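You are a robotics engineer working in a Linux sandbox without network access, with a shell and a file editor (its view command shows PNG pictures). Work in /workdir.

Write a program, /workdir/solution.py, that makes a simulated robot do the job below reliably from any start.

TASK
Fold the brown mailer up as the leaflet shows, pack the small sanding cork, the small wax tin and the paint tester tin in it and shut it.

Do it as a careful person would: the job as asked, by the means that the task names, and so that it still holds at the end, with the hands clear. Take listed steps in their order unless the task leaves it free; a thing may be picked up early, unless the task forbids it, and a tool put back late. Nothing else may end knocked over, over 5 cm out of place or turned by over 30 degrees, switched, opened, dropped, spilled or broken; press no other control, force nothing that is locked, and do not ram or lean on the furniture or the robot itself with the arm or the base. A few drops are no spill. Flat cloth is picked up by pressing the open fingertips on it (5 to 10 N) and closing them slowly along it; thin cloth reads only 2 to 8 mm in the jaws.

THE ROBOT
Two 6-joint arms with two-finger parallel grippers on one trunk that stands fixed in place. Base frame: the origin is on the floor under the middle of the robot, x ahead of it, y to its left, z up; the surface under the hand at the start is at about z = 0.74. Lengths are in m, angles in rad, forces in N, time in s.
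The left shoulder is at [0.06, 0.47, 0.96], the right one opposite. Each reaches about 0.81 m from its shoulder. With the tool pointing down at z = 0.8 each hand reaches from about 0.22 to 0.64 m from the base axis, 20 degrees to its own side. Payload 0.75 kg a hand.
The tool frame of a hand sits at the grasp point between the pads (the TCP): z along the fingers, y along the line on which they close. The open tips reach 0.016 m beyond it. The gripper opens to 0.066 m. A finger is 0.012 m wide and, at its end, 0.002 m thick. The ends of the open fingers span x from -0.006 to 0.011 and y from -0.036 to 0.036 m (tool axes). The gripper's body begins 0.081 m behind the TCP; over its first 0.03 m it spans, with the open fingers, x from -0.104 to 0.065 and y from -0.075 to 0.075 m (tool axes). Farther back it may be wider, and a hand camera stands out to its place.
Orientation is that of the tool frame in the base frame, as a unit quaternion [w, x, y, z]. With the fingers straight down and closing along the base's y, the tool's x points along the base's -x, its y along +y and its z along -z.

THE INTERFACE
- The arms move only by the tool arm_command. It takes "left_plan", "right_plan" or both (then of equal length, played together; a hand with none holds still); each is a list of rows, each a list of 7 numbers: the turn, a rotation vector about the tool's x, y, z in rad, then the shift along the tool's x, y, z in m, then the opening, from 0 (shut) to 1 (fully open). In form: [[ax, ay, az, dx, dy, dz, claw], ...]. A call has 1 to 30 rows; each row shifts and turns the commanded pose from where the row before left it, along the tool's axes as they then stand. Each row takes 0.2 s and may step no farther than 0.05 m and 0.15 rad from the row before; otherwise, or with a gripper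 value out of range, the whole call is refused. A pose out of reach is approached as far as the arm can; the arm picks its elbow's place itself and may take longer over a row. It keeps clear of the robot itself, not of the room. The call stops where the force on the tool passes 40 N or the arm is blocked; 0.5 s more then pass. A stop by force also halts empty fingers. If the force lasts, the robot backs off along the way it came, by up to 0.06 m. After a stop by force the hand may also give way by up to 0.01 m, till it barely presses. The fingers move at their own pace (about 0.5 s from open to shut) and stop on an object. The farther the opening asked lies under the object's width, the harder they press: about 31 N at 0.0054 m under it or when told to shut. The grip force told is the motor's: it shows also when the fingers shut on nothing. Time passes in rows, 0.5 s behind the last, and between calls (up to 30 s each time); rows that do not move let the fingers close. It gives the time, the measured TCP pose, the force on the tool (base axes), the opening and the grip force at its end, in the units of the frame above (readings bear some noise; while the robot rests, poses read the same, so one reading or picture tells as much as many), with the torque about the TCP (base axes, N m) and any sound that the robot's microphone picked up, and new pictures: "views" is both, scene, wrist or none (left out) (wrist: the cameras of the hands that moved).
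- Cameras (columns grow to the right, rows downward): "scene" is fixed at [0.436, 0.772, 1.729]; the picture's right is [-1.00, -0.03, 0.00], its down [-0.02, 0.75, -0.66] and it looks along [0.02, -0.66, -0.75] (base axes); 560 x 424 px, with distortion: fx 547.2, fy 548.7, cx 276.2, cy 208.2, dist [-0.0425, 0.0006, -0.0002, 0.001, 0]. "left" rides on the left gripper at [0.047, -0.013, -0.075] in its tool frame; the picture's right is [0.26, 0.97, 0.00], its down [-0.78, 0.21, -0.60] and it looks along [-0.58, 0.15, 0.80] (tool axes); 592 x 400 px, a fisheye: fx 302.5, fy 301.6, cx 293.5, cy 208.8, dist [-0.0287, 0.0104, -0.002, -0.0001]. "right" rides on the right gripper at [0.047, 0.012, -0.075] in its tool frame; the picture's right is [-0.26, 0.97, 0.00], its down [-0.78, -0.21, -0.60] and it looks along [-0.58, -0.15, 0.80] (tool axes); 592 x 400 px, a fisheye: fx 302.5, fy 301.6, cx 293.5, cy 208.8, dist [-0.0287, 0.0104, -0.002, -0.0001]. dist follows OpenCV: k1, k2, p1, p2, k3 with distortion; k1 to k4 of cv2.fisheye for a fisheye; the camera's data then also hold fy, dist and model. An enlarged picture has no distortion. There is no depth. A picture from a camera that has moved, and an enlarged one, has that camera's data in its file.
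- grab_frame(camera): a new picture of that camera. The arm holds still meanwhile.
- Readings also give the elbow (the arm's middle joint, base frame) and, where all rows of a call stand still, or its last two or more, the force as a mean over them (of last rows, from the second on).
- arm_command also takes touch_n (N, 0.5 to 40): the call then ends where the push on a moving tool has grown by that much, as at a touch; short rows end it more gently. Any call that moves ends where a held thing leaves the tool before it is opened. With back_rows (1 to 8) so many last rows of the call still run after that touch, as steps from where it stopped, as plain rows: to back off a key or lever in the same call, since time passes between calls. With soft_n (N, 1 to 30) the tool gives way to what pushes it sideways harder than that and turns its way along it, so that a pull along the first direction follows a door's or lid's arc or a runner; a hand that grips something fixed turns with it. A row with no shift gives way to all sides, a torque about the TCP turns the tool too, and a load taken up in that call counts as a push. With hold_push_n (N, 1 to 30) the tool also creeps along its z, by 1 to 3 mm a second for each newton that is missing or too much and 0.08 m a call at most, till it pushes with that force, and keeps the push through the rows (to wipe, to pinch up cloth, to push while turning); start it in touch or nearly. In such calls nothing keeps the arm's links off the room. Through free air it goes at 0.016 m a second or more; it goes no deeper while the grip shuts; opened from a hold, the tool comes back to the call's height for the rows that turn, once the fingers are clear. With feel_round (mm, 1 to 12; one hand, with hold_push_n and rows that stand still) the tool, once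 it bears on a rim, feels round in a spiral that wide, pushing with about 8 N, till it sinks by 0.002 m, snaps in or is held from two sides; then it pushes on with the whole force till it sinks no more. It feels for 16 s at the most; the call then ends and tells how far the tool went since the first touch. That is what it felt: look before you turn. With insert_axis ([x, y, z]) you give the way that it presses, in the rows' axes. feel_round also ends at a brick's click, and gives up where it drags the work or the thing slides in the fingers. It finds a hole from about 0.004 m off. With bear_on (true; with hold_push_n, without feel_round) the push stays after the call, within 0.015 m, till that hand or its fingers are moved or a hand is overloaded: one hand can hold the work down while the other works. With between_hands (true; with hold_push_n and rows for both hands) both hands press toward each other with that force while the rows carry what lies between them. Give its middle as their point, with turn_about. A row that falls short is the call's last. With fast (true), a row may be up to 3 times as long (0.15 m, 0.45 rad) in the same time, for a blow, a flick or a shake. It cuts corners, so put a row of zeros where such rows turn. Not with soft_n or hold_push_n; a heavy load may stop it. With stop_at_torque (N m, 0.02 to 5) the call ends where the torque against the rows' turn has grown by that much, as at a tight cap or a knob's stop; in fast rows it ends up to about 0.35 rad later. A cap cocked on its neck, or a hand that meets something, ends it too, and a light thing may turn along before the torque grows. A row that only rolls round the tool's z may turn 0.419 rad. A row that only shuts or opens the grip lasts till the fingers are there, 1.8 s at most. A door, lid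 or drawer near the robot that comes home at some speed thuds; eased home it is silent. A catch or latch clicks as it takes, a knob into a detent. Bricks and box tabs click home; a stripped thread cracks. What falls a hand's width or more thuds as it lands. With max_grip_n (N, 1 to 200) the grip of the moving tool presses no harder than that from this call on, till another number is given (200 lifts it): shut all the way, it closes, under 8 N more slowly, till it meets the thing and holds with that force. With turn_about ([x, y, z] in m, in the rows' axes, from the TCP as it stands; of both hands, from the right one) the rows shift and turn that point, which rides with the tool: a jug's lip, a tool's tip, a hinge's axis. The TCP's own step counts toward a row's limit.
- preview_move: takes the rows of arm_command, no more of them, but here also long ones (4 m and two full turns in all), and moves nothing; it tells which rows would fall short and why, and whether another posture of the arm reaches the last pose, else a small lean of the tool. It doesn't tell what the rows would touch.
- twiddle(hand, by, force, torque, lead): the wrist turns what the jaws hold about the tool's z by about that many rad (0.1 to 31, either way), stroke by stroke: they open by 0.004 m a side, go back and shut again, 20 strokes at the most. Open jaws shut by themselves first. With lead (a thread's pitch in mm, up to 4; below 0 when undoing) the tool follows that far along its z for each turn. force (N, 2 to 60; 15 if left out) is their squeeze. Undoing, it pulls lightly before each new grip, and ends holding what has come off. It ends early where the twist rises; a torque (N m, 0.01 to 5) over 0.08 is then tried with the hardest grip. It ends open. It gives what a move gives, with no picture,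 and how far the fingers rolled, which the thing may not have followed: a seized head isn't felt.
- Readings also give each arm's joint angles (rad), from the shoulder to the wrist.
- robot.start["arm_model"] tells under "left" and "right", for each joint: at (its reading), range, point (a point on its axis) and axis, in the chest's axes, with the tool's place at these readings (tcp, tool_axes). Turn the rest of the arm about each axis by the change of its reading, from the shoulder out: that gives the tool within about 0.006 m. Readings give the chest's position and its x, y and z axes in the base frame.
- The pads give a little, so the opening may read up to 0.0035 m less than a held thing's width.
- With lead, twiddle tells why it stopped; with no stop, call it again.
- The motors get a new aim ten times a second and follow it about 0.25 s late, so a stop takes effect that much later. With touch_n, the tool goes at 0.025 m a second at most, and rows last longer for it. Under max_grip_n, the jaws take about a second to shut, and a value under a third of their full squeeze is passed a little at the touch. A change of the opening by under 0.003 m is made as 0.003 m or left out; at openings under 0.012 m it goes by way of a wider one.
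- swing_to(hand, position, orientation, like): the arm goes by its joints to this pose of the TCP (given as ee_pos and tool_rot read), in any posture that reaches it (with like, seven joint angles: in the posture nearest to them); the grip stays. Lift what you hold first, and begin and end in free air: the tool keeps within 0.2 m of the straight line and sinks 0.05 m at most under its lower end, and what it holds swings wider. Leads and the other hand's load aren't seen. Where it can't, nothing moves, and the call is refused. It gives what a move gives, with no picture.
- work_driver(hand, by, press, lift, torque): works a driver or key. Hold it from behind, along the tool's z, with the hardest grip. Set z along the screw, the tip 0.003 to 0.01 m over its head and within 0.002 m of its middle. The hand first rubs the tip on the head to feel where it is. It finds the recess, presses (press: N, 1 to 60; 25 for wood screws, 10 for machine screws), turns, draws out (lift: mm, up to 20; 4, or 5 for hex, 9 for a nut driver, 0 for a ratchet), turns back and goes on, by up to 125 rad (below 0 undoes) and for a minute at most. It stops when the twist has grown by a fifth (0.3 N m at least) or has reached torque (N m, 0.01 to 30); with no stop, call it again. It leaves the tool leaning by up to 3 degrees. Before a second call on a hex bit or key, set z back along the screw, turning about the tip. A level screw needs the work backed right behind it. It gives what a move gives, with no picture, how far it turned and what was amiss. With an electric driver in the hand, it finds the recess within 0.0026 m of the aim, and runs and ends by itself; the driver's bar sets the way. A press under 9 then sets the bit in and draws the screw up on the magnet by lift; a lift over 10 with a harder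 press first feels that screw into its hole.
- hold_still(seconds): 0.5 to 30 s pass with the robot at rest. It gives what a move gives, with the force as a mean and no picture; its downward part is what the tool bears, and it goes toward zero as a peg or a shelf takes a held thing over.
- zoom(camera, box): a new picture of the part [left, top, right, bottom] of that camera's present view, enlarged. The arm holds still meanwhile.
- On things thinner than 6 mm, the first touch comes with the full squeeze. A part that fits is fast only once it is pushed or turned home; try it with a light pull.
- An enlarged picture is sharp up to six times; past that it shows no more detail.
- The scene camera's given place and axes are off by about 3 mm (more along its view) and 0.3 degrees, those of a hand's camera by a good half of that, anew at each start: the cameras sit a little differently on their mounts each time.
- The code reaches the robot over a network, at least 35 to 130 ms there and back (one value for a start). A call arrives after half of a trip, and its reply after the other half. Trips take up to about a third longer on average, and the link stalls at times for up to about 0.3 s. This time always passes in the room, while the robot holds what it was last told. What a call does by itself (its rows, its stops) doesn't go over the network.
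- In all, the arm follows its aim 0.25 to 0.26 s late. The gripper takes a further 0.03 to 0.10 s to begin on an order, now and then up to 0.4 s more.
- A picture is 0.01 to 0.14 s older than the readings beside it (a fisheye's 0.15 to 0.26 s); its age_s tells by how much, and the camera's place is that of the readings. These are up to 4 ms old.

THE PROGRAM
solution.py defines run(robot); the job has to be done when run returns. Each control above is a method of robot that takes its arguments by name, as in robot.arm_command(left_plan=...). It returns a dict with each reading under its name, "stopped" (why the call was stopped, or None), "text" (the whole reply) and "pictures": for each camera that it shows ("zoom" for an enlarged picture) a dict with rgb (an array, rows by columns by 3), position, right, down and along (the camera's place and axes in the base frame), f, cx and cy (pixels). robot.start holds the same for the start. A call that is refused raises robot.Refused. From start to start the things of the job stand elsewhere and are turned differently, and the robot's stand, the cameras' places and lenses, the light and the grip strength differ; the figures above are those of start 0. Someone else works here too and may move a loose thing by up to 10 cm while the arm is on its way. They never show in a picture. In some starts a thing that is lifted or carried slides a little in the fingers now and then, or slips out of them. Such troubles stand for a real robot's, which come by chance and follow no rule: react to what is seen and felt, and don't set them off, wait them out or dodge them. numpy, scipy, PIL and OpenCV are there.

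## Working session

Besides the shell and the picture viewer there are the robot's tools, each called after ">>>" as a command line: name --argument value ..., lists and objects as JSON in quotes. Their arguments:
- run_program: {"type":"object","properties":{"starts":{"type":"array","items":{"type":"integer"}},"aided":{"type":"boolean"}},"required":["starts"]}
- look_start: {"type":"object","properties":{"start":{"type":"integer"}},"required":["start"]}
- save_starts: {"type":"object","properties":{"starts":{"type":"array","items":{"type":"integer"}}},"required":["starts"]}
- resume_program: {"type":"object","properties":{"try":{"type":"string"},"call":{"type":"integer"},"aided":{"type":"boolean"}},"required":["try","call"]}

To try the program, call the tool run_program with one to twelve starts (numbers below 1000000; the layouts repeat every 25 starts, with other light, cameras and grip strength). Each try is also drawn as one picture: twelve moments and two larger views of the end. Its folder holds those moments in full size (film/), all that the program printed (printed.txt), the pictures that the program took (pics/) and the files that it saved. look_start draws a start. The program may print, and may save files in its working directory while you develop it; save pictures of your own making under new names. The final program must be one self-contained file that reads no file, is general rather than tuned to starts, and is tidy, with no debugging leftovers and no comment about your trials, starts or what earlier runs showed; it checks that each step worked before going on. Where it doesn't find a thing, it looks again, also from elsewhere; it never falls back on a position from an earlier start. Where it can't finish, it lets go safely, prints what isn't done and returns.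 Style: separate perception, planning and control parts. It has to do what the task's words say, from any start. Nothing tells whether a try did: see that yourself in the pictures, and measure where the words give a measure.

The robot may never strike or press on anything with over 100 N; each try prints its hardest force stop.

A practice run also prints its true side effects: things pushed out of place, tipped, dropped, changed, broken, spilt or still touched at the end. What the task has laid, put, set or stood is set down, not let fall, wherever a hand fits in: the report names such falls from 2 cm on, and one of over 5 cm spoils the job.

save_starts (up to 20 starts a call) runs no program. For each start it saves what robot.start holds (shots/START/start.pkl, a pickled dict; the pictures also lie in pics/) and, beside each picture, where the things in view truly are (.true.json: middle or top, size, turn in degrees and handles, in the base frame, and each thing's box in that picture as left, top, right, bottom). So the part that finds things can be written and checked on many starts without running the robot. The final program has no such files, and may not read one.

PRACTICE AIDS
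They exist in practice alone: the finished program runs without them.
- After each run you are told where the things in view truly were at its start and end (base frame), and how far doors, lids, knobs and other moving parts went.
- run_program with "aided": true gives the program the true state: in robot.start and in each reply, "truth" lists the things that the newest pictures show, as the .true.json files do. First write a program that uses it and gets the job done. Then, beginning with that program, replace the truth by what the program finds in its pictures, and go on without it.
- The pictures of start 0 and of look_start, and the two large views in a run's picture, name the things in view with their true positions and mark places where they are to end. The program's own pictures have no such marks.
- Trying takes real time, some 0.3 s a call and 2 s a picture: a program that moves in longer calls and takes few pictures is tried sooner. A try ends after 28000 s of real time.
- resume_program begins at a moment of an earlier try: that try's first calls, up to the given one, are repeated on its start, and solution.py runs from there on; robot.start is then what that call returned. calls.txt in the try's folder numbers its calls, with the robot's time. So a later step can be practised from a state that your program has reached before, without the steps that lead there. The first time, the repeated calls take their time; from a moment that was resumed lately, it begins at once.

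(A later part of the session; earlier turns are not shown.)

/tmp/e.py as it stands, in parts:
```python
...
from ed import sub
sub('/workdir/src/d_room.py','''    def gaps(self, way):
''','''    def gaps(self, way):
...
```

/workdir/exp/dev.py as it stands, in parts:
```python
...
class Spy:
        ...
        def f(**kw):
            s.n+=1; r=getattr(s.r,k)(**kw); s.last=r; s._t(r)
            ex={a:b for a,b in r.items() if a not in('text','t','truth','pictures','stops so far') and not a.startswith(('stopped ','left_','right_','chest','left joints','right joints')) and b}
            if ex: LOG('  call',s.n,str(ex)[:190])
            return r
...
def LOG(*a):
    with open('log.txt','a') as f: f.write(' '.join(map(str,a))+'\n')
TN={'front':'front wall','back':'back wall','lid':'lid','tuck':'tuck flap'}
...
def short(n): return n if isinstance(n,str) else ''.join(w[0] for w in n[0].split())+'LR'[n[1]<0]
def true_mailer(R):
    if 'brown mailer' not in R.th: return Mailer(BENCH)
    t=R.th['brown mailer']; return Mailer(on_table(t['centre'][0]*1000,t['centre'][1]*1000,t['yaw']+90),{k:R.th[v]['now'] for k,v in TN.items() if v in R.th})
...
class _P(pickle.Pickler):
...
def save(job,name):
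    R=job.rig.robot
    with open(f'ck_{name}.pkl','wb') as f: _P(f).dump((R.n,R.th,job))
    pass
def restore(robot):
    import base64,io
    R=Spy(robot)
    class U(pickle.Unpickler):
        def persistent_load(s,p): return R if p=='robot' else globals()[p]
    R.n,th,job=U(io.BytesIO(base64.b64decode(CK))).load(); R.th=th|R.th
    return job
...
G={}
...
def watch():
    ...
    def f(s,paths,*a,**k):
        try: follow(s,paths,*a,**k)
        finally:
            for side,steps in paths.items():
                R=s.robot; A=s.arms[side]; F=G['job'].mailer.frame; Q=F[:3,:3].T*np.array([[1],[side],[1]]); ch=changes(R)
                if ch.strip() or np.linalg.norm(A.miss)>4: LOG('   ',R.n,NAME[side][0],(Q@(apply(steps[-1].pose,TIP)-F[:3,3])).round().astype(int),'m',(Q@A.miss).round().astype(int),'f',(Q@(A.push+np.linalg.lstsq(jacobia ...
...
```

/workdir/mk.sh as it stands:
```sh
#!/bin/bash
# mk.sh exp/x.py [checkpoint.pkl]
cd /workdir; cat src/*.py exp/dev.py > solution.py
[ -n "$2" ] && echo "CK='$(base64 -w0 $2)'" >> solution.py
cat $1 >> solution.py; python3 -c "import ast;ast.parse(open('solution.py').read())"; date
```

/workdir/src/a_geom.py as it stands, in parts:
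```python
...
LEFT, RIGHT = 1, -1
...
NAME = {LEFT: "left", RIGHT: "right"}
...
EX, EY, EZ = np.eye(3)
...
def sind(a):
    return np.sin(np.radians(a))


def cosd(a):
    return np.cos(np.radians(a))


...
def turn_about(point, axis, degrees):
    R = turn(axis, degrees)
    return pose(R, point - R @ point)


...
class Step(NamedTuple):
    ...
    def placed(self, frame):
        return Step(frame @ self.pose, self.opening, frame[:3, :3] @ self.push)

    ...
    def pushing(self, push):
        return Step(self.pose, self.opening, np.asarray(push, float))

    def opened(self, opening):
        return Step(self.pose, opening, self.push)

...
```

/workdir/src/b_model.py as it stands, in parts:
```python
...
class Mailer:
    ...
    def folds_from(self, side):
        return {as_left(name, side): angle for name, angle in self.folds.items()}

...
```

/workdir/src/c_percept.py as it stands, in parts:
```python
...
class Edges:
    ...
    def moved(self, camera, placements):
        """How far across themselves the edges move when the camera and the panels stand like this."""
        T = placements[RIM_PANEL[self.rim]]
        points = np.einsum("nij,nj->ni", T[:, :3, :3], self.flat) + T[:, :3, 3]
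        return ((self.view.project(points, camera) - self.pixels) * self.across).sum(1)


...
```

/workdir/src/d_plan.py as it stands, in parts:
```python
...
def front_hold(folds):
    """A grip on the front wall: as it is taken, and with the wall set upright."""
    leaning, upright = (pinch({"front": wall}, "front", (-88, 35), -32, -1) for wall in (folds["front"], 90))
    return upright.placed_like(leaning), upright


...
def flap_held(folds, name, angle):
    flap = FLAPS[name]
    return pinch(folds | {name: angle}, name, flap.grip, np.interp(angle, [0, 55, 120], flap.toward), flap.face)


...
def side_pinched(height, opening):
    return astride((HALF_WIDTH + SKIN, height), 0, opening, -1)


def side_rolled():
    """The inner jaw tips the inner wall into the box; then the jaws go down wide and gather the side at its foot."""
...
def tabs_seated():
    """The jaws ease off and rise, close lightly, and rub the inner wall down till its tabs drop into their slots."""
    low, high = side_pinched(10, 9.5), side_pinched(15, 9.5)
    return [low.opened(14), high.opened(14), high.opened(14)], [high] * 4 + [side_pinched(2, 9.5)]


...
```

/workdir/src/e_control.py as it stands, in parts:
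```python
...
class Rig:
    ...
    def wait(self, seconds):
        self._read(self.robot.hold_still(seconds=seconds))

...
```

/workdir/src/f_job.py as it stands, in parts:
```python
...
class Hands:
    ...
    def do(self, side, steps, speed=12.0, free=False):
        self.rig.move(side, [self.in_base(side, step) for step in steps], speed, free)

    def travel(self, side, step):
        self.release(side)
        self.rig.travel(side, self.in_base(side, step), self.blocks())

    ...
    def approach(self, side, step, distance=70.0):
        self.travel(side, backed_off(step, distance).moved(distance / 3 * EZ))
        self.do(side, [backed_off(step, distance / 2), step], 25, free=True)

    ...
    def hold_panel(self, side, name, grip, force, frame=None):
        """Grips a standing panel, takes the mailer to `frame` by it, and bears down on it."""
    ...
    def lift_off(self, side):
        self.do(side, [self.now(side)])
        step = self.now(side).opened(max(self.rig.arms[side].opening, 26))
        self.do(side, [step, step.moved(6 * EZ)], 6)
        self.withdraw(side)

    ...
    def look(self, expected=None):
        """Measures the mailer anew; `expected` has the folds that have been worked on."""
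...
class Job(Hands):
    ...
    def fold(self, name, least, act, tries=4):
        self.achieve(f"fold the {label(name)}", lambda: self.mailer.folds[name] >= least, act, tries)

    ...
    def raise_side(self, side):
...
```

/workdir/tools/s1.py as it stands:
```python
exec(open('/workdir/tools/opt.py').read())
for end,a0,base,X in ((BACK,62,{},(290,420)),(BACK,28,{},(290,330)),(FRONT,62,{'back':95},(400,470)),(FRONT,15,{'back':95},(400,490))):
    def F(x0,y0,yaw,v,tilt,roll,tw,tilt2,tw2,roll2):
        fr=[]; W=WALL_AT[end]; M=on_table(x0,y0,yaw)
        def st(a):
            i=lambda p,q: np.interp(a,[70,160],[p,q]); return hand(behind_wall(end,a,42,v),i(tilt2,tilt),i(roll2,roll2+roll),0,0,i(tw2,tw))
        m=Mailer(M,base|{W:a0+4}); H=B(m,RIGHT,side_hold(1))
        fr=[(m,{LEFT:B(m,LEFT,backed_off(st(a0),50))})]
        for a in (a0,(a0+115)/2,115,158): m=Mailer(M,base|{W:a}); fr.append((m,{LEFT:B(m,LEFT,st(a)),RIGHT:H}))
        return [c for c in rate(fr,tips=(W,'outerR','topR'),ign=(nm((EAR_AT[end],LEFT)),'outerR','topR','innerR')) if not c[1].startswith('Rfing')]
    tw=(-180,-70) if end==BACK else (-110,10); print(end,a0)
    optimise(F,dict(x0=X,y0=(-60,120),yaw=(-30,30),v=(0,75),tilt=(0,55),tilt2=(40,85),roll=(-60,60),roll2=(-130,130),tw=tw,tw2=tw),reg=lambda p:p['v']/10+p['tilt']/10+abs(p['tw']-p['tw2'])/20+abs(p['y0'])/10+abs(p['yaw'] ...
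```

View /workdir/view/a.png

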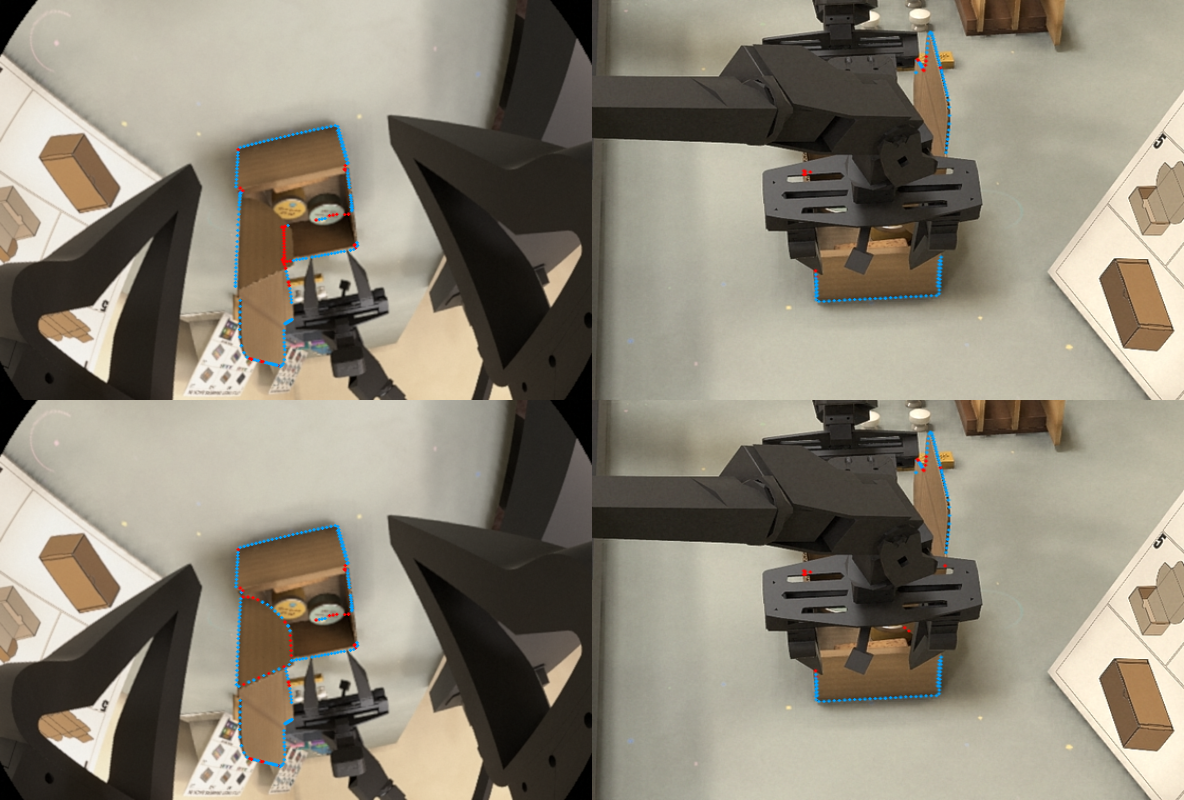

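```bash
cd /workdir; sed -i "s#'/workdir/src/d_room.py'#'src/d_room.py'#" /tmp/e.py; python3 /tmp/e.py; cat > exp/sidelib.py <<'E'
def info(j,side,tag):
    R=j.rig.robot; t=true_mailer(R); f=t.folds; names=['front','back']+[(n,side) for n in('front ear','back ear','outer','top','inner')]
    o,a,b=np.cumsum([f[n] for n in names[4:]]); A=j.rig.arms[side]
    LOG('  >',tag,R.n,*[f"{short(n)}={f[n]:.1f}{'' if R.th[TN[n]]['n']==R.n else '?'}" for n in names],'tab v%.1f z%.1f'%(88.3+57.25*cosd(o)+6.8*cosd(a)+58.35*cosd(b),1.35+57.25*sind(o)+6.8*sind(a)+58.35*sind(b)),'w%.1f'%A.width,'ff',R.last.get(NAME[side]+'_finger_force'))
E
cat exp/sidelib.py > exp/s1.py; cat >> exp/s1.py <<'E'
def run(robot):
    watch(); j=restore(robot); G.update(job=j,R=j.rig.robot); side=LEFT; R=j.rig.robot
    j.fold(("outer", side), 28, lambda: j.raise_side(side)); save(j,'%04d'%R.n)
    j.hold_panel(-side, "back ear", back_ear_hold, 8); j.look({"back": 87}); save(j,'%04d'%R.n)
    S=side_rolled(); j.travel(side,S[0].moved([0,35,5]))
    for a,b in ((0,3),(3,5),(5,7),(7,9),(9,11),(11,13),(13,15),(15,16),(16,17)):
        j.do(side,S[a:b]); info(j,side,('roll',b))
        if b==13: save(j,'%04d'%R.n)
    save(j,'%04d'%R.n); easing,rubbing=tabs_seated()
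    j.do(side,easing); info(j,side,'eased'); j.do(side,rubbing,2); info(j,side,'rubbed'); j.do(side,[side_pinched(10,9.5)])
    j.holds={}; j.lift_off(-side); info(j,side,'holder off')
    first,last=front_hold(j.mailer.folds_from(-side)); j.approach(-side,first.opened(26)); j.do(-side,[first]); info(j,side,'gripped')
    j.do(-side,[last,last.pushing([2,0,-16])],15); info(j,side,'held')
    for i in range(3):
        j.do(side,easing); info(j,side,'eased')
        if j.rig.clicks: break
        j.do(side,rubbing,2); info(j,side,'rubbed')
E
./mk.sh exp/s1.py runs/059_start117/ck_0415.pkl
```

```text
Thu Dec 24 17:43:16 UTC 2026
```

>>> resume_program --try "059_start117" --call 415 --aided true

```text
start 117: the program ran to its end; ended at 841 s after 79 calls; force stops 0; side effects: wm box front is still touched; picture: runs/060_start117/film.png
truly, at the start (base frame, m): brown mailer middle [0.343, -0.159, 0.741], turned -60.0 degrees; small sanding cork middle [0.371, 0.151, 0.749], turned -135.0 degrees; brown mailer inside top [0.346, -0.157, 0.743], turned -60.0 degrees; small wax tin middle [0.503, 0.277, 0.75], turned -179.0 degrees; paint tester tin middle [0.322, 0.234, 0.753], turned 2.0 degrees; brown mailer left outer wall middle [0.284, -0.057, 0.741], turned to -0.0 degrees (shut 90.0, open 0.0); brown mailer left wall top middle [0.267, -0.029, 0.741], turned to 0.0 degrees (shut 90.0, open 0.0); brown mailer left front ear middle [0.218, -0.106, 0.741], turned to -0.0 degrees (shut 90.0, open 0.0); brown mailer left inner wall middle [0.251, -0.002, 0.741], turned to 0.0 degrees (shut 90.0, open 0.0); brown mailer left back ear middle [0.359, -0.024, 0.741], turned to 0.0 degrees (shut 90.0, open 0.0); brown mailer front wall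 middle [0.272, -0.2, 0.741], turned to 0.0 degrees (shut 90.0, open 0.0); brown mailer back wall middle [0.415, -0.117, 0.741], turned to -0.0 degrees (shut 90.0, open 0.0); brown mailer left lid wing middle [0.436, 0.009, 0.741], turned to 0.0 degrees (shut 90.0, open 0.0); brown mailer lid middle [0.485, -0.076, 0.741], turned to -0.0 degrees (shut 90.0, open 0.0); brown mailer right outer wall middle [0.402, -0.26, 0.741], turned to -0.0 degrees (shut 90.0, open 0.0); brown mailer right front ear middle [0.327, -0.294, 0.741], turned to -0.0 degrees (shut 90.0, open 0.0)
truly, at the end (base frame, m): brown mailer middle [0.429, -0.031, 0.742], turned -93.0 degrees; small sanding cork middle [0.43, 0.401, 0.749], turned 151.0 degrees; brown mailer inside top [0.433, -0.031, 0.743], turned -93.0 degrees; small wax tin middle [0.329, 0.398, 0.75], turned -164.0 degrees; brown mailer left front ear middle [0.403, 0.056, 0.769], turned to 89.5 degrees (shut 90.0, open 0.0); brown mailer left outer wall middle [0.434, 0.058, 0.771], turned to 89.6 degrees (shut 90.0, open 0.0); brown mailer left inner wall middle [0.433, 0.051, 0.772], turned to 98.6 degrees (shut 90.0, open 0.0); brown mailer left wall top middle [0.434, 0.054, 0.8], turned to 80.6 degrees (shut 90.0, open 0.0); brown mailer front wall middle [0.375, -0.028, 0.77], turned to 89.4 degrees (shut 90.0, open 0.0); brown mailer right front ear middle [0.395, -0.113, 0.769], turned to 91.6 degrees (shut 90.0, open 0.0); brown mailer right back ear middle [0.457, -0.116, 0.77], turned to 92.1 degrees (shut 90.0, open 0.0); brown mailer right outer wall middle [0.424, -0.148, 0.742], turned to 0.9 degrees (shut 90.0, open 0.0); brown mailer back wall middle [0.484, -0.033, 0.771], turned to 87.9 degrees (shut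 90.0, open 0.0); brown mailer left lid wing middle [0.492, 0.065, 0.853], turned to 0.2 degrees (shut 90.0, open 0.0); brown mailer right wall top middle [0.422, -0.18, 0.743], turned to 1.0 degrees (shut 90.0, open 0.0); brown mailer lid middle [0.488, -0.034, 0.852], turned to -0.4 degrees (shut 90.0, open 0.0)
truly, parts that move: brown mailer left outer wall turns from 90 (shut) to 0 (open) degrees: -0 at the start, -0.5 to 90.6 on the way, 89.6 at the end; brown mailer left wall top turns from 90 (shut) to 0 (open) degrees: 0 at the start, 0 to 93.2 on the way, 80.6 at the end; brown mailer left front ear turns from 90 (shut) to 0 (open) degrees: -0 at the start, -9.1 to 168.4 on the way, 89.5 at the end; brown mailer left inner wall turns from 90 (shut) to 0 (open) degrees: 0 at the start, 0 to 106.3 on the way, 98.6 at the end; brown mailer left back ear turns from 90 (shut) to 0 (open) degrees: 0 at the start, -2.1 to 169.4 on the way, 89.5 at the end; brown mailer front wall turns from 90 (shut) to 0 (open) degrees: 0 at the start, 0 to 140.5 on the way, 89.4 at the end; brown mailer back wall turns from 90 (shut) to 0 (open) degrees: -0 at the start, -0.1 to 140.8 on the way, 87.9 at the end; brown mailer left lid wing turns from 90 (shut) to 0 (open) degrees: 0 at the start, 0 to 0.4 on the way, 0.2 at the end
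```

```bash
cd /workdir; grep '  >\|click\|stopped' runs/060_start117/log.txt | cut -c1-170; ls runs/060_start117/ck*
```

```text
  > ('roll', 3) 470 front=83.5? back=89.6? feL=93.4 beL=91.6 oL=90.3 tL=35.8 iL=9.2 tab v42.5 z105.1 w61.7 ff 0.1
  > ('roll', 5) 471 front=83.5? back=89.6? feL=93.4 beL=91.6 oL=90.5 tL=72.6 iL=16.6 tab v22.9 z60.9 w61.7 ff 0.2
  > ('roll', 7) 472 front=83.5? back=89.6? feL=90.2 beL=91.6 oL=90.4 tL=77.7 iL=15.2 tab v23.0 z56.6 w39.6 ff 0.1
  > ('roll', 9) 473 front=83.5? back=89.6? feL=90.0 beL=91.6 oL=90.4 tL=90.5 iL=25.5 tab v28.8 z32.5 w25.6 ff 0.3
  > ('roll', 11) 474 front=84.3 back=89.6? feL=89.6 beL=91.6 oL=90.1 tL=92.0 iL=56.9 tab v51.4 z8.3 w29.7 ff 0.7
  > ('roll', 13) 475 front=84.5 back=89.6? feL=89.5 beL=91.6 oL=89.9 tL=93.2 iL=59.2 tab v54.5 z6.6 w35.1 ff 0.9
  call 476 {'stopped': 'stopped in row 2 (left hand): the held thing left the tool; the commanded pose is now the measured one'}
  > ('roll', 15) 477 front=83.6 back=89.6? feL=89.4 beL=89.4 oL=89.0 tL=77.3 iL=90.9 tab v69.8 z3.3 w23.1 ff 0.4
  call 478 {'stopped': 'stopped in row 1 (left hand): the held thing left the tool; the commanded pose is now the measured one'}
  > ('roll', 16) 479 front=83.6 back=89.6? feL=89.4 beL=89.5 oL=89.3 tL=73.9 iL=98.5 tab v74.1 z2.8 w16.4 ff 4.9
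  call 480 {'stopped': 'stopped in row 1 (left hand): the held thing left the tool; the commanded pose is now the measured one'}
  > ('roll', 17) 481 front=83.6 back=89.6? feL=89.5 beL=89.5 oL=89.8 tL=75.1 iL=105.1 tab v81.9 z2.0 w9.2 ff 1.3
  > eased 482 front=83.6 back=89.6? feL=89.5 beL=89.5 oL=89.8 tL=75.3 iL=103.8 tab v80.8 z2.0 w14.3 ff 0.0
  > rubbed 483 front=83.6 back=89.6? feL=89.5 beL=89.5 oL=89.8 tL=76.5 iL=103.7 tab v81.9 z1.9 w9.2 ff 2.1
  > holder off 487 front=83.6 back=91.3 feL=89.5 beL=89.5 oL=89.8 tL=76.6 iL=103.6 tab v81.9 z1.8 w9.2 ff 1.8
  > gripped 490 front=88.7 back=91.2 feL=89.5 beL=89.5 oL=89.8 tL=77.0 iL=103.3 tab v82.0 z1.8 w9.2 ff 2.6
  > held 491 front=90.4 back=91.2 feL=89.5 beL=89.5 oL=89.8 tL=77.0 iL=103.2 tab v81.9 z1.8 w9.2 ff 2.7
  > eased 492 front=89.2 back=91.1 feL=89.5 beL=89.5 oL=89.7 tL=77.4 iL=101.7 tab v80.7 z1.8 w14.3 ff 0.0
  call 493 {'heard': 'click, click'}
  > rubbed 493 front=89.3 back=87.7 feL=89.5 beL=89.5 oL=89.7 tL=80.8 iL=99.6 tab v82.0 z1.4 w9.4 ff 2.9
  > eased 494 front=89.4 back=87.9 feL=89.5 beL=89.5 oL=89.6 tL=80.6 iL=98.6 tab v80.8 z1.4 w14.6 ff 0.5
runs/060_start117/ck_0415.pkl
runs/060_start117/ck_0453.pkl
runs/060_start117/ck_0468.pkl
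runs/060_start117/ck_0475.pkl
runs/060_start117/ck_0481.pkl
```

```bash
cd /workdir; cat exp/sidelib.py > exp/s2.py; cat >> exp/s2.py <<'E'
def run(robot):
    watch(); j=restore(robot); G.update(job=j,R=j.rig.robot); side=LEFT; R=j.rig.robot
    S=side_rolled(); j.travel(side,S[0].moved([0,35,5]))
    for a,b in ((0,5),(5,7),(7,9),(9,13),(13,17)):
        j.do(side,S[a:b]); info(j,side,('roll',b))
        if b==13: j.rig.wait(15); info(j,side,'waited')
    easing,rubbing=tabs_seated()
    for i in range(4):
        j.do(side,easing); info(j,side,'eased')
        if j.rig.clicks: break
        j.do(side,rubbing,2); info(j,side,'rubbed')
E
./mk.sh exp/s2.py runs/060_start117/ck_0468.pkl
```

```text
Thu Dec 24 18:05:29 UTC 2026
```

>>> resume_program --try "060_start117" --call 468 --aided true

```text
start 117: the program ran to its end; ended at 846 s after 17 calls; force stops 0; side effects: wm box is still touched; wm box right back ear is still touched; wm box left side is still touched; wm box left inner is still touched; picture: runs/061_start117/film.png
truly, at the start (base frame, m): brown mailer middle [0.343, -0.159, 0.741], turned -60.0 degrees; small sanding cork middle [0.371, 0.151, 0.749], turned -135.0 degrees; brown mailer inside top [0.346, -0.157, 0.743], turned -60.0 degrees; small wax tin middle [0.503, 0.277, 0.75], turned -179.0 degrees; paint tester tin middle [0.322, 0.234, 0.753], turned 2.0 degrees; brown mailer left outer wall middle [0.284, -0.057, 0.741], turned to -0.0 degrees (shut 90.0, open 0.0); brown mailer left wall top middle [0.267, -0.029, 0.741], turned to 0.0 degrees (shut 90.0, open 0.0); brown mailer left front ear middle [0.218, -0.106, 0.741], turned to -0.0 degrees (shut 90.0, open 0.0); brown mailer left inner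 wall middle [0.251, -0.002, 0.741], turned to 0.0 degrees (shut 90.0, open 0.0); brown mailer left back ear middle [0.359, -0.024, 0.741], turned to 0.0 degrees (shut 90.0, open 0.0); brown mailer front wall middle [0.272, -0.2, 0.741], turned to 0.0 degrees (shut 90.0, open 0.0); brown mailer back wall middle [0.415, -0.117, 0.741], turned to -0.0 degrees (shut 90.0, open 0.0); brown mailer left lid wing middle [0.436, 0.009, 0.741], turned to 0.0 degrees (shut 90.0, open 0.0); brown mailer lid middle [0.485, -0.076, 0.741], turned to -0.0 degrees (shut 90.0, open 0.0); brown mailer right outer wall middle [0.402, -0.26, 0.741], turned to -0.0 degrees (shut 90.0, open 0.0); brown mailer right front ear middle [0.327, -0.294, 0.741], turned to -0.0 degrees (shut 90.0, open 0.0)
truly, at the end (base frame, m): brown mailer middle [0.432, -0.032, 0.741], turned -94.0 degrees; small sanding cork middle [0.43, 0.401, 0.749], turned 151.0 degrees; brown mailer inside top [0.436, -0.032, 0.743], turned -94.0 degrees; small wax tin middle [0.329, 0.398, 0.75], turned -164.0 degrees; brown mailer left front ear middle [0.404, 0.056, 0.772], turned to 89.5 degrees (shut 90.0, open 0.0); brown mailer right back ear middle [0.457, -0.118, 0.769], turned to 91.2 degrees (shut 90.0, open 0.0); brown mailer left outer wall middle [0.438, 0.057, 0.771], turned to 89.9 degrees (shut 90.0, open 0.0); brown mailer left inner wall middle [0.437, 0.05, 0.773], turned to 109.3 degrees (shut 90.0, open 0.0); brown mailer left wall top middle [0.438, 0.053, 0.801], turned to 69.3 degrees (shut 90.0, open 0.0); brown mailer right front ear middle [0.393, -0.113, 0.772], turned to 91.6 degrees (shut 90.0, open 0.0); brown mailer left back ear middle [0.467, 0.052, 0.769], turned to 89.5 degrees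 (shut 90.0, open 0.0); brown mailer right outer wall middle [0.425, -0.149, 0.742], turned to 0.9 degrees (shut 90.0, open 0.0); brown mailer right lid wing middle [0.477, -0.133, 0.853], turned to 0.3 degrees (shut 90.0, open 0.0); brown mailer right wall top middle [0.423, -0.181, 0.743], turned to 1.0 degrees (shut 90.0, open 0.0); brown mailer front wall middle [0.375, -0.028, 0.77], turned to 83.5 degrees (shut 90.0, open 0.0); brown mailer back wall middle [0.485, -0.035, 0.771], turned to 91.4 degrees (shut 90.0, open 0.0)
truly, parts that move: brown mailer left outer wall turns from 90 (shut) to 0 (open) degrees: -0 at the start, -0 to 90.6 on the way, 89.9 at the end; brown mailer left wall top turns from 90 (shut) to 0 (open) degrees: 0 at the start, 0 to 95.4 on the way, 69.3 at the end; brown mailer left front ear turns from 90 (shut) to 0 (open) degrees: -0 at the start, -0 to 94 on the way, 89.5 at the end; brown mailer left inner wall turns from 90 (shut) to 0 (open) degrees: 0 at the start, 0 to 110.5 on the way, 109.3 at the end; brown mailer left back ear turns from 90 (shut) to 0 (open) degrees: 0 at the start, 0 to 96.4 on the way, 89.5 at the end; brown mailer front wall turns from 90 (shut) to 0 (open) degrees: 0 at the start, 0 to 89.7 on the way, 83.5 at the end; brown mailer back wall turns from 90 (shut) to 0 (open) degrees: -0 at the start, -0 to 91.5 on the way, 91.4 at the end; brown mailer left lid wing turns from 90 (shut) to 0 (open) degrees: 0 at the start, 0 to 0.3 on the way, 0.3 at the end
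```

```bash
cd /workdir; grep '  >\|click' runs/061_start117/log.txt | cut -c1-170
```

```text
  > ('roll', 5) 470 front=83.5? back=90.1 feL=93.4 beL=91.6 oL=90.3 tL=76.4 iL=16.5 tab v23.1 z56.9 w62.0 ff 1.6
  > ('roll', 7) 471 front=83.5? back=90.2 feL=90.0 beL=91.6 oL=90.4 tL=81.1 iL=15.6 tab v23.3 z52.4 w39.8 ff 0.7
  > ('roll', 9) 472 front=83.5? back=90.3 feL=91.5 beL=91.6 oL=90.5 tL=90.7 iL=24.8 tab v28.6 z32.9 w25.8 ff 0.2
  > ('roll', 13) 473 front=85.0 back=90.7 feL=90.2 beL=89.4 oL=89.1 tL=94.7 iL=57.8 tab v54.7 z6.8 w34.2 ff 1.6
  > waited 474 front=85.3 back=91.4 feL=89.5 beL=89.5 oL=89.1 tL=95.4 iL=57.8 tab v55.3 z6.4 w33.9 ff 0.8
  > ('roll', 17) 475 front=83.6 back=91.4 feL=89.5 beL=89.5 oL=90.0 tL=69.5 iL=110.5 tab v81.9 z2.6 w9.0 ff 6.9
  > eased 476 front=83.6 back=91.5 feL=89.5 beL=89.5 oL=89.9 tL=70.2 iL=108.6 tab v80.7 z2.6 w14.1 ff 1.5
  > rubbed 477 front=83.6 back=91.5 feL=89.5 beL=89.5 oL=90.0 tL=69.8 iL=110.2 tab v81.9 z2.6 w9.4 ff 0.9
  > eased 478 front=83.6 back=91.5 feL=89.5 beL=89.5 oL=89.8 tL=69.5 iL=107.7 tab v79.1 z2.7 w14.6 ff 0.7
  > rubbed 479 front=83.6 back=91.5 feL=89.5 beL=89.5 oL=90.0 tL=69.6 iL=110.3 tab v81.8 z2.6 w9.4 ff 0.9
  > eased 480 front=83.6 back=91.5 feL=89.5 beL=89.5 oL=89.8 tL=69.6 iL=107.7 tab v79.2 z2.7 w14.6 ff 1.2
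  > rubbed 482 front=83.6 back=91.5 feL=89.5 beL=89.5 oL=90.0 tL=69.6 iL=110.2 tab v81.7 z2.6 w9.5 ff 1.4
  > eased 483 front=83.6 back=91.5 feL=89.5 beL=89.5 oL=89.6 tL=69.5 iL=105.9 tab v77.3 z2.9 w13.7 ff 1.0
  > rubbed 485 front=83.5 back=91.4 feL=89.5 beL=89.5 oL=89.9 tL=69.3 iL=109.3 tab v80.5 z2.7 w10.5 ff 5.9
```

```bash
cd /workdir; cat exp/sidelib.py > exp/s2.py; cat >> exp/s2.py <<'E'
def run(robot):
    watch(); j=restore(robot); G.update(job=j,R=j.rig.robot); side=LEFT; R=j.rig.robot
    S=side_rolled(); j.travel(side,S[0].moved([0,35,5]))
    for a,b in ((0,5),(5,7),(7,9),(9,13),(13,17)):
        j.do(side,S[a:b]); info(j,side,('roll',b))
        if b>=13: save(j,'%04d'%R.n)
    easing,rubbing=tabs_seated()
    def rub(n):
        for i in range(n):
            j.do(side,easing); info(j,side,'eased')
            if j.rig.clicks: break
            j.do(side,rubbing,2); info(j,side,'rubbed')
    rub(1)
    f=j.mailer.folds_from(-side); ear='back ear',LEFT
    for a in (84,81):
        j.do(-side,[flap_held(f|{'back':a},ear,f[ear]).pushing(-2*EZ)]); info(j,side,('back',a))
    rub(2)
    j.do(side,[side_pinched(10,9.5)])
    j.holds={}; j.lift_off(-side); info(j,side,'holder off')
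    first,last=front_hold(j.mailer.folds_from(-side)); j.approach(-side,first.opened(26)); j.do(-side,[first]); info(j,side,'gripped')
    j.do(-side,[last,last.pushing([2,0,-16])],15); info(j,side,'held')
    rub(3)
E
./mk.sh exp/s2.py runs/060_start117/ck_0468.pkl
```

```text
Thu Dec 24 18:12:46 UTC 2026
```

>>> resume_program --try "060_start117" --call 468 --aided true

```text
start 117: the program ran to its end; ended at 838 s after 25 calls; force stops 0; side effects: wm box front is still touched; picture: runs/062_start117/film.png
truly, at the start (base frame, m): brown mailer middle [0.343, -0.159, 0.741], turned -60.0 degrees; small sanding cork middle [0.371, 0.151, 0.749], turned -135.0 degrees; brown mailer inside top [0.346, -0.157, 0.743], turned -60.0 degrees; small wax tin middle [0.503, 0.277, 0.75], turned -179.0 degrees; paint tester tin middle [0.322, 0.234, 0.753], turned 2.0 degrees; brown mailer left outer wall middle [0.284, -0.057, 0.741], turned to -0.0 degrees (shut 90.0, open 0.0); brown mailer left wall top middle [0.267, -0.029, 0.741], turned to 0.0 degrees (shut 90.0, open 0.0); brown mailer left front ear middle [0.218, -0.106, 0.741], turned to -0.0 degrees (shut 90.0, open 0.0); brown mailer left inner wall middle [0.251, -0.002, 0.741], turned to 0.0 degrees (shut 90.0, open 0.0); brown mailer left back ear middle [0.359, -0.024, 0.741], turned to 0.0 degrees (shut 90.0, open 0.0); brown mailer front wall middle [0.272, -0.2, 0.741], turned to 0.0 degrees (shut 90.0, open 0.0); brown mailer back wall middle [0.415, -0.117, 0.741], turned to -0.0 degrees (shut 90.0, open 0.0); brown mailer left lid wing middle [0.436, 0.009, 0.741], turned to 0.0 degrees (shut 90.0, open 0.0); brown mailer lid middle [0.485, -0.076, 0.741],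 turned to -0.0 degrees (shut 90.0, open 0.0); brown mailer right outer wall middle [0.402, -0.26, 0.741], turned to -0.0 degrees (shut 90.0, open 0.0); brown mailer right front ear middle [0.327, -0.294, 0.741], turned to -0.0 degrees (shut 90.0, open 0.0)
truly, at the end (base frame, m): brown mailer middle [0.43, -0.032, 0.742], turned -94.0 degrees; small sanding cork middle [0.43, 0.401, 0.749], turned 151.0 degrees; brown mailer inside top [0.434, -0.032, 0.743], turned -94.0 degrees; small wax tin middle [0.329, 0.398, 0.75], turned -164.0 degrees; brown mailer left front ear middle [0.406, 0.055, 0.769], turned to 89.5 degrees (shut 90.0, open 0.0); brown mailer left inner wall middle [0.436, 0.049, 0.772], turned to 98.2 degrees (shut 90.0, open 0.0); brown mailer left outer wall middle [0.437, 0.056, 0.771], turned to 89.6 degrees (shut 90.0, open 0.0); brown mailer left wall top middle [0.436, 0.053, 0.8], turned to 81.0 degrees (shut 90.0, open 0.0); brown mailer front wall middle [0.376, -0.028, 0.77], turned to 89.6 degrees (shut 90.0, open 0.0); brown mailer right front ear middle [0.394, -0.114, 0.769], turned to 91.7 degrees (shut 90.0, open 0.0); brown mailer right back ear middle [0.455, -0.117, 0.77], turned to 94.0 degrees (shut 90.0, open 0.0); brown mailer right outer wall middle [0.422, -0.149, 0.742], turned to 0.5 degrees (shut 90.0, open 0.0); brown mailer back wall middle [0.485, -0.036, 0.771], turned to 88.0 degrees (shut 90.0, open 0.0); brown mailer left lid wing middle [0.496, 0.061, 0.853], turned to 0.2 degrees (shut 90.0, open 0.0); brown mailer right wall top middle [0.419, -0.182, 0.742], turned to 1.0 degrees (shut 90.0, open 0.0); brown mailer lid middle [0.489, -0.036, 0.852], turned to -0.9 degrees (shut 90.0, open 0.0)
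truly, parts that move: brown mailer left outer wall turns from 90 (shut) to 0 (open) degrees: -0 at the start, -0 to 90.5 on the way, 89.6 at the end; brown mailer left wall top turns from 90 (shut) to 0 (open) degrees: 0 at the start, 0 to 94.3 on the way, 81 at the end; brown mailer left front ear turns from 90 (shut) to 0 (open) degrees: -0 at the start, -0 to 93.4 on the way, 89.5 at the end; brown mailer left inner wall turns from 90 (shut) to 0 (open) degrees: 0 at the start, 0 to 109 on the way, 98.2 at the end; brown mailer left back ear turns from 90 (shut) to 0 (open) degrees: 0 at the start, 0 to 91.6 on the way, 89.5 at the end; brown mailer front wall turns from 90 (shut) to 0 (open) degrees: 0 at the start, 0 to 89.6 on the way, 89.6 at the end; brown mailer back wall turns from 90 (shut) to 0 (open) degrees: -0 at the start, -0 to 91.4 on the way, 88 at the end; brown mailer left lid wing turns from 90 (shut) to 0 (open) degrees: 0 at the start, 0 to 0.3 on the way, 0.2 at the end
```

```bash
cd /workdir; grep '  >\|click' runs/062_start117/log.txt | cut -c1-170
```

```text
  > ('roll', 5) 470 front=83.5? back=90.0 feL=93.4 beL=91.6 oL=90.5 tL=76.9 iL=16.5 tab v22.9 z56.1 w61.9 ff 0.2
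  > ('roll', 7) 471 front=83.5? back=90.2 feL=89.8 beL=91.6 oL=90.2 tL=81.8 iL=15.6 tab v23.5 z51.8 w39.6 ff 0.0
  > ('roll', 9) 472 front=83.5? back=90.3 feL=91.8 beL=91.6 oL=90.5 tL=90.4 iL=25.1 tab v28.6 z32.9 w25.5 ff 0.2
  > ('roll', 13) 473 front=85.0 back=90.6 feL=90.0 beL=89.5 oL=88.8 tL=94.3 iL=57.7 tab v54.2 z7.3 w36.1 ff 0.5
  > ('roll', 17) 476 front=83.6 back=91.4 feL=89.5 beL=89.5 oL=89.9 tL=73.1 iL=107.1 tab v82.0 z2.2 w8.3 ff 27.4
  > eased 477 front=83.6 back=91.3 feL=89.5 beL=89.5 oL=89.8 tL=74.2 iL=106.0 tab v82.0 z2.1 w14.6 ff 0.8
  > rubbed 478 front=83.6 back=91.3 feL=89.5 beL=89.5 oL=89.8 tL=77.6 iL=102.7 tab v82.0 z1.7 w9.4 ff 0.7
  > ('back', 84) 479 front=83.6 back=88.9 feL=89.5 beL=89.5 oL=89.7 tL=77.9 iL=102.4 tab v82.0 z1.7 w9.2 ff 0.8
  > ('back', 81) 480 front=83.6 back=86.0 feL=89.5 beL=89.5 oL=89.7 tL=78.1 iL=102.2 tab v82.0 z1.7 w9.2 ff 0.4
  > eased 481 front=83.6 back=85.9 feL=89.5 beL=89.4 oL=89.6 tL=78.2 iL=100.9 tab v80.7 z1.7 w14.4 ff 0.7
  call 482 {'stopped': 'stopped in row 11 (left hand): the held thing left the tool; the commanded pose is now the measured one', 'heard': 'click, click'}
  > rubbed 483 front=84.6 back=86.0 feL=89.5 beL=89.5 oL=89.6 tL=80.5 iL=99.9 tab v82.0 z1.4 w9.5 ff 2.6
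  > eased 484 front=87.5 back=87.1 feL=89.5 beL=89.5 oL=89.6 tL=80.2 iL=98.9 tab v80.7 z1.5 w13.4 ff 0.0
  > holder off 488 front=87.7 back=87.6 feL=89.5 beL=89.5 oL=89.6 tL=81.2 iL=99.1 tab v81.9 z1.3 w9.4 ff 0.9
  > gripped 491 front=88.7 back=87.9 feL=89.5 beL=89.5 oL=89.6 tL=81.3 iL=99.1 tab v82.0 z1.3 w9.7 ff 1.6
  > held 492 front=89.6 back=87.9 feL=89.5 beL=89.5 oL=89.7 tL=81.3 iL=99.1 tab v82.0 z1.3 w9.5 ff 1.9
  > eased 493 front=89.6 back=88.0 feL=89.5 beL=89.5 oL=89.6 tL=81.0 iL=98.2 tab v80.8 z1.4 w13.4 ff 0.0
```

```bash
cd /workdir; cat exp/sidelib.py > exp/s2.py; cat >> exp/s2.py <<'E'
def run(robot):
    watch(); j=restore(robot); G.update(job=j,R=j.rig.robot); side=LEFT; R=j.rig.robot
    S=side_rolled(); j.travel(side,S[0].moved([0,35,5]))
    for a,b in ((0,5),(5,7),(7,9),(9,13),(13,17)):
        j.do(side,S[a:b]); info(j,side,('roll',b))
        if b==13: j.rig.wait(15); info(j,side,'waited')
    def rub(w):
        low,high=side_pinched(10,w),side_pinched(15,w)
        j.do(side,[low.opened(w+4),high.opened(w+4),high.opened(w+4)]); info(j,side,'eased')
        j.do(side,[high]*4+[side_pinched(2,w)],2); info(j,side,('rubbed',w))
    rub(9.5); save(j,'%04d'%R.n)
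    for w in (10.0,10.4,9.7,10.8,10.0,9.5,10.2):
        rub(w)
        if j.rig.clicks: break
E
./mk.sh exp/s2.py runs/060_start117/ck_0468.pkl
```

```text
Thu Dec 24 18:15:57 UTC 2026
```

>>> resume_program --try "060_start117" --call 468 --aided true

```text
start 117: the program ran to its end; ended at 846 s after 19 calls; force stops 0; side effects: wm box is still touched; wm box right back ear is still touched; wm box left side is still touched; wm box left inner is still touched; wm box front is still touched; picture: runs/063_start117/film.png
truly, at the start (base frame, m): brown mailer middle [0.343, -0.159, 0.741], turned -60.0 degrees; small sanding cork middle [0.371, 0.151, 0.749], turned -135.0 degrees; brown mailer inside top [0.346, -0.157, 0.743], turned -60.0 degrees; small wax tin middle [0.503, 0.277, 0.75], turned -179.0 degrees; paint tester tin middle [0.322, 0.234, 0.753], turned 2.0 degrees; brown mailer left outer wall middle [0.284, -0.057, 0.741], turned to -0.0 degrees (shut 90.0, open 0.0); brown mailer left wall top middle [0.267, -0.029, 0.741], turned to 0.0 degrees (shut 90.0, open 0.0); brown mailer left front ear middle [0.218, -0.106, 0.741], turned to -0.0 degrees (shut 90.0, open 0.0); brown mailer left inner wall middle [0.251, -0.002, 0.741], turned to 0.0 degrees (shut 90.0, open 0.0); brown mailer left back ear middle [0.359, -0.024, 0.741], turned to 0.0 degrees (shut 90.0, open 0.0); brown mailer front wall middle [0.272, -0.2, 0.741], turned to 0.0 degrees (shut 90.0, open 0.0); brown mailer back wall middle [0.415, -0.117, 0.741], turned to -0.0 degrees (shut 90.0, open 0.0); brown mailer left lid wing middle [0.436, 0.009, 0.741], turned to 0.0 degrees (shut 90.0, open 0.0); brown mailer lid middle [0.485, -0.076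, 0.741], turned to -0.0 degrees (shut 90.0, open 0.0); brown mailer right outer wall middle [0.402, -0.26, 0.741], turned to -0.0 degrees (shut 90.0, open 0.0); brown mailer right front ear middle [0.327, -0.294, 0.741], turned to -0.0 degrees (shut 90.0, open 0.0)
truly, at the end (base frame, m): brown mailer middle [0.434, -0.031, 0.741], turned -95.0 degrees; small sanding cork middle [0.43, 0.401, 0.749], turned 151.0 degrees; brown mailer inside top [0.438, -0.031, 0.743], turned -95.0 degrees; small wax tin middle [0.329, 0.398, 0.75], turned -164.0 degrees; brown mailer left front ear middle [0.408, 0.057, 0.771], turned to 89.5 degrees (shut 90.0, open 0.0); brown mailer right back ear middle [0.456, -0.118, 0.769], turned to 89.1 degrees (shut 90.0, open 0.0); brown mailer left outer wall middle [0.441, 0.057, 0.771], turned to 89.7 degrees (shut 90.0, open 0.0); brown mailer left inner wall middle [0.441, 0.051, 0.772], turned to 100.1 degrees (shut 90.0, open 0.0); brown mailer left wall top middle [0.441, 0.054, 0.8], turned to 80.3 degrees (shut 90.0, open 0.0); brown mailer right front ear middle [0.393, -0.112, 0.771], turned to 91.6 degrees (shut 90.0, open 0.0); brown mailer right outer wall middle [0.423, -0.148, 0.742], turned to 0.9 degrees (shut 90.0, open 0.0); brown mailer left back ear middle [0.471, 0.051, 0.769], turned to 89.5 degrees (shut 90.0, open 0.0); brown mailer right lid wing middle [0.477, -0.133, 0.853], turned to 0.3 degrees (shut 90.0, open 0.0); brown mailer right wall top middle [0.421, -0.18, 0.743], turned to 1.0 degrees (shut 90.0, open 0.0); brown mailer front wall middle [0.377, -0.026, 0.77], turned to 84.5 degrees (shut 90.0, open 0.0); brown mailer back wall middle [0.487, -0.035, 0.771], turned to 91.3 degrees (shut 90.0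, open 0.0)
truly, parts that move: brown mailer left outer wall turns from 90 (shut) to 0 (open) degrees: -0 at the start, -0 to 90.5 on the way, 89.7 at the end; brown mailer left wall top turns from 90 (shut) to 0 (open) degrees: 0 at the start, 0 to 96.9 on the way, 80.3 at the end; brown mailer left front ear turns from 90 (shut) to 0 (open) degrees: -0 at the start, -0 to 93.4 on the way, 89.5 at the end; brown mailer left inner wall turns from 90 (shut) to 0 (open) degrees: 0 at the start, 0 to 110.3 on the way, 100.1 at the end; brown mailer left back ear turns from 90 (shut) to 0 (open) degrees: 0 at the start, 0 to 91.6 on the way, 89.5 at the end; brown mailer front wall turns from 90 (shut) to 0 (open) degrees: 0 at the start, 0 to 85.7 on the way, 84.5 at the end; brown mailer back wall turns from 90 (shut) to 0 (open) degrees: -0 at the start, -0 to 91.5 on the way, 91.3 at the end; brown mailer left lid wing turns from 90 (shut) to 0 (open) degrees: 0 at the start, 0 to 0.3 on the way, 0.3 at the end
```

```bash
cd /workdir; grep '  >\|click\|stopped' runs/063_start117/log.txt | cut -c1-170 | tail -n +4
```

```text
  > ('roll', 13) 473 front=85.2 back=90.5 feL=91.5 beL=89.5 oL=89.6 tL=95.3 iL=58.0 tab v55.3 z6.1 w33.2 ff 1.3
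  > waited 474 front=85.7 back=91.4 feL=89.3 beL=89.4 oL=88.9 tL=96.9 iL=56.6 tab v55.6 z6.2 w33.7 ff 1.1
  call 475 {'stopped': 'stopped in row 4 (left hand): the held thing left the tool; the commanded pose is now the measured one'}
  call 476 {'stopped': 'stopped in row 1 (left hand): the held thing left the tool; the commanded pose is now the measured one'}
  > ('roll', 17) 477 front=83.6 back=91.5 feL=89.5 beL=89.5 oL=89.9 tL=70.5 iL=109.4 tab v81.8 z2.5 w9.4 ff 1.6
  > eased 478 front=83.6 back=91.4 feL=89.5 beL=89.5 oL=89.8 tL=69.6 iL=108.9 tab v80.4 z2.7 w13.4 ff 0.0
  > ('rubbed', 9.5) 479 front=83.6 back=91.5 feL=89.5 beL=89.5 oL=90.0 tL=70.1 iL=110.0 tab v82.0 z2.6 w9.2 ff 2.1
  > eased 480 front=83.6 back=91.5 feL=89.5 beL=89.5 oL=89.7 tL=69.7 iL=107.4 tab v79.0 z2.7 w14.3 ff 0.2
  > ('rubbed', 10.0) 481 front=83.6 back=91.4 feL=89.5 beL=89.5 oL=89.9 tL=70.0 iL=108.7 tab v80.6 z2.6 w10.8 ff 4.6
  > eased 482 front=83.6 back=91.5 feL=89.5 beL=89.5 oL=89.6 tL=69.8 iL=105.7 tab v77.4 z2.9 w14.8 ff 0.4
  call 483 {'stopped': 'stopped in row 11 (left hand): the held thing left the tool; the commanded pose is now the measured one'}
  > ('rubbed', 10.4) 484 front=83.6 back=91.5 feL=89.5 beL=89.5 oL=89.9 tL=70.1 iL=108.6 tab v80.6 z2.6 w10.6 ff 1.0
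  > eased 485 front=83.5 back=91.5 feL=89.5 beL=89.5 oL=89.8 tL=69.6 iL=107.7 tab v79.2 z2.7 w13.9 ff 0.2
  call 486 {'stopped': 'stopped in row 3 (left hand): the held thing left the tool; the commanded pose is now the measured one'}
  call 487 {'heard': 'click, click'}
  > ('rubbed', 9.7) 487 front=84.5 back=91.3 feL=89.5 beL=89.5 oL=89.7 tL=80.3 iL=100.1 tab v82.0 z1.4 w9.8 ff 0.9
```

```bash
cd /workdir; cat exp/sidelib.py > exp/s2.py; cat >> exp/s2.py <<'E'
def run(robot):
    watch(); j=restore(robot); G.update(job=j,R=j.rig.robot); side=LEFT; R=j.rig.robot
    def P(z,w,yaw): return side_pinched(z,w).placed(turn_about([-15,85,0],EZ,yaw))
    def rub(w,a):
        high=P(19,w,-a)
        j.do(side,[P(10,w,0).opened(w+4),high.opened(w+4),high.opened(w+4)]); info(j,side,'eased')
        j.do(side,[high]*4); info(j,side,'closed')
        for s in (.25,.5,.75,1):
            j.do(side,[P(19-16*s,w,a*(2*s-1))],1.4); info(j,side,('rubbed',w,s))
    for w,a in ((10.5,5),(10.5,-5),(10.1,5),(11,-7)):
        rub(w,a)
        if j.rig.clicks: break
E
./mk.sh exp/s2.py runs/063_start117/ck_0479.pkl
```

```text
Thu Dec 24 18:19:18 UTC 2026
```

>>> resume_program --try "063_start117" --call 479 --aided true

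```text
start 117: the program ran to its end; ended at 867 s after 28 calls; force stops 0; side effects: wm box is still touched; wm box right back ear is still touched; wm box left side is still touched; wm box left inner is still touched; wm box front is still touched; picture: runs/064_start117/film.png
truly, at the start (base frame, m): brown mailer middle [0.343, -0.159, 0.741], turned -60.0 degrees; small sanding cork middle [0.371, 0.151, 0.749], turned -135.0 degrees; brown mailer inside top [0.346, -0.157, 0.743], turned -60.0 degrees; small wax tin middle [0.503, 0.277, 0.75], turned -179.0 degrees; paint tester tin middle [0.322, 0.234, 0.753], turned 2.0 degrees; brown mailer left outer wall middle [0.284, -0.057, 0.741], turned to -0.0 degrees (shut 90.0, open 0.0); brown mailer left wall top middle [0.267, -0.029, 0.741], turned to 0.0 degrees (shut 90.0, open 0.0); brown mailer left front ear middle [0.218, -0.106, 0.741], turned to -0.0 degrees (shut 90.0, open 0.0); brown mailer left inner wall middle [0.251, -0.002, 0.741], turned to 0.0 degrees (shut 90.0, open 0.0); brown mailer left back ear middle [0.359, -0.024, 0.741], turned to 0.0 degrees (shut 90.0, open 0.0); brown mailer front wall middle [0.272, -0.2, 0.741], turned to 0.0 degrees (shut 90.0, open 0.0); brown mailer back wall middle [0.415, -0.117, 0.741], turned to -0.0 degrees (shut 90.0, open 0.0); brown mailer left lid wing middle [0.436, 0.009, 0.741], turned to 0.0 degrees (shut 90.0, open 0.0); brown mailer lid middle [0.485, -0.076, 0.741], turned to -0.0 degrees (shut 90.0, open 0.0); brown mailer right outer wall middle [0.402, -0.26, 0.741], turned to -0.0 degrees (shut 90.0, open 0.0); brown mailer right front ear middle [0.327, -0.294, 0.741], turned to -0.0 degrees (shut 90.0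, open 0.0)
truly, at the end (base frame, m): brown mailer middle [0.433, -0.031, 0.741], turned -95.0 degrees; small sanding cork middle [0.43, 0.401, 0.749], turned 151.0 degrees; brown mailer inside top [0.437, -0.031, 0.743], turned -95.0 degrees; small wax tin middle [0.329, 0.398, 0.75], turned -164.0 degrees; brown mailer left front ear middle [0.407, 0.057, 0.772], turned to 89.5 degrees (shut 90.0, open 0.0); brown mailer right back ear middle [0.456, -0.118, 0.768], turned to 89.8 degrees (shut 90.0, open 0.0); brown mailer left outer wall middle [0.441, 0.057, 0.771], turned to 89.9 degrees (shut 90.0, open 0.0); brown mailer left inner wall middle [0.44, 0.05, 0.773], turned to 108.6 degrees (shut 90.0, open 0.0); brown mailer left wall top middle [0.441, 0.054, 0.801], turned to 70.1 degrees (shut 90.0, open 0.0); brown mailer right front ear middle [0.392, -0.112, 0.772], turned to 91.6 degrees (shut 90.0, open 0.0); brown mailer right outer wall middle [0.423, -0.148, 0.742], turned to 0.9 degrees (shut 90.0, open 0.0); brown mailer left back ear middle [0.47, 0.051, 0.768], turned to 89.5 degrees (shut 90.0, open 0.0); brown mailer right lid wing middle [0.476, -0.133, 0.852], turned to 0.3 degrees (shut 90.0, open 0.0); brown mailer right wall top middle [0.42, -0.18, 0.742], turned to 1.0 degrees (shut 90.0, open 0.0); brown mailer front wall middle [0.376, -0.026, 0.77], turned to 82.0 degrees (shut 90.0, open 0.0); brown mailer back wall middle [0.486, -0.035, 0.771], turned to 91.5 degrees (shut 90.0, open 0.0)
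truly, parts that move: brown mailer left outer wall turns from 90 (shut) to 0 (open) degrees: -0 at the start, -0 to 90.5 on the way, 89.9 at the end; brown mailer left wall top turns from 90 (shut) to 0 (open) degrees: 0 at the start, 0 to 96.9 on the way, 70.1 at the end; brown mailer left front ear turns from 90 (shut) to 0 (open) degrees: -0 at the start, -0 to 93.4 on the way, 89.5 at the end; brown mailer left inner wall turns from 90 (shut) to 0 (open) degrees: 0 at the start, 0 to 110.2 on the way, 108.6 at the end; brown mailer left back ear turns from 90 (shut) to 0 (open) degrees: 0 at the start, 0 to 91.6 on the way, 89.5 at the end; brown mailer front wall turns from 90 (shut) to 0 (open) degrees: 0 at the start, 0 to 85.7 on the way, 82 at the end; brown mailer back wall turns from 90 (shut) to 0 (open) degrees: -0 at the start, -0 to 91.5 on the way, 91.5 at the end; brown mailer left lid wing turns from 90 (shut) to 0 (open) degrees: 0 at the start, 0 to 0.3 on the way, 0.3 at the end
```

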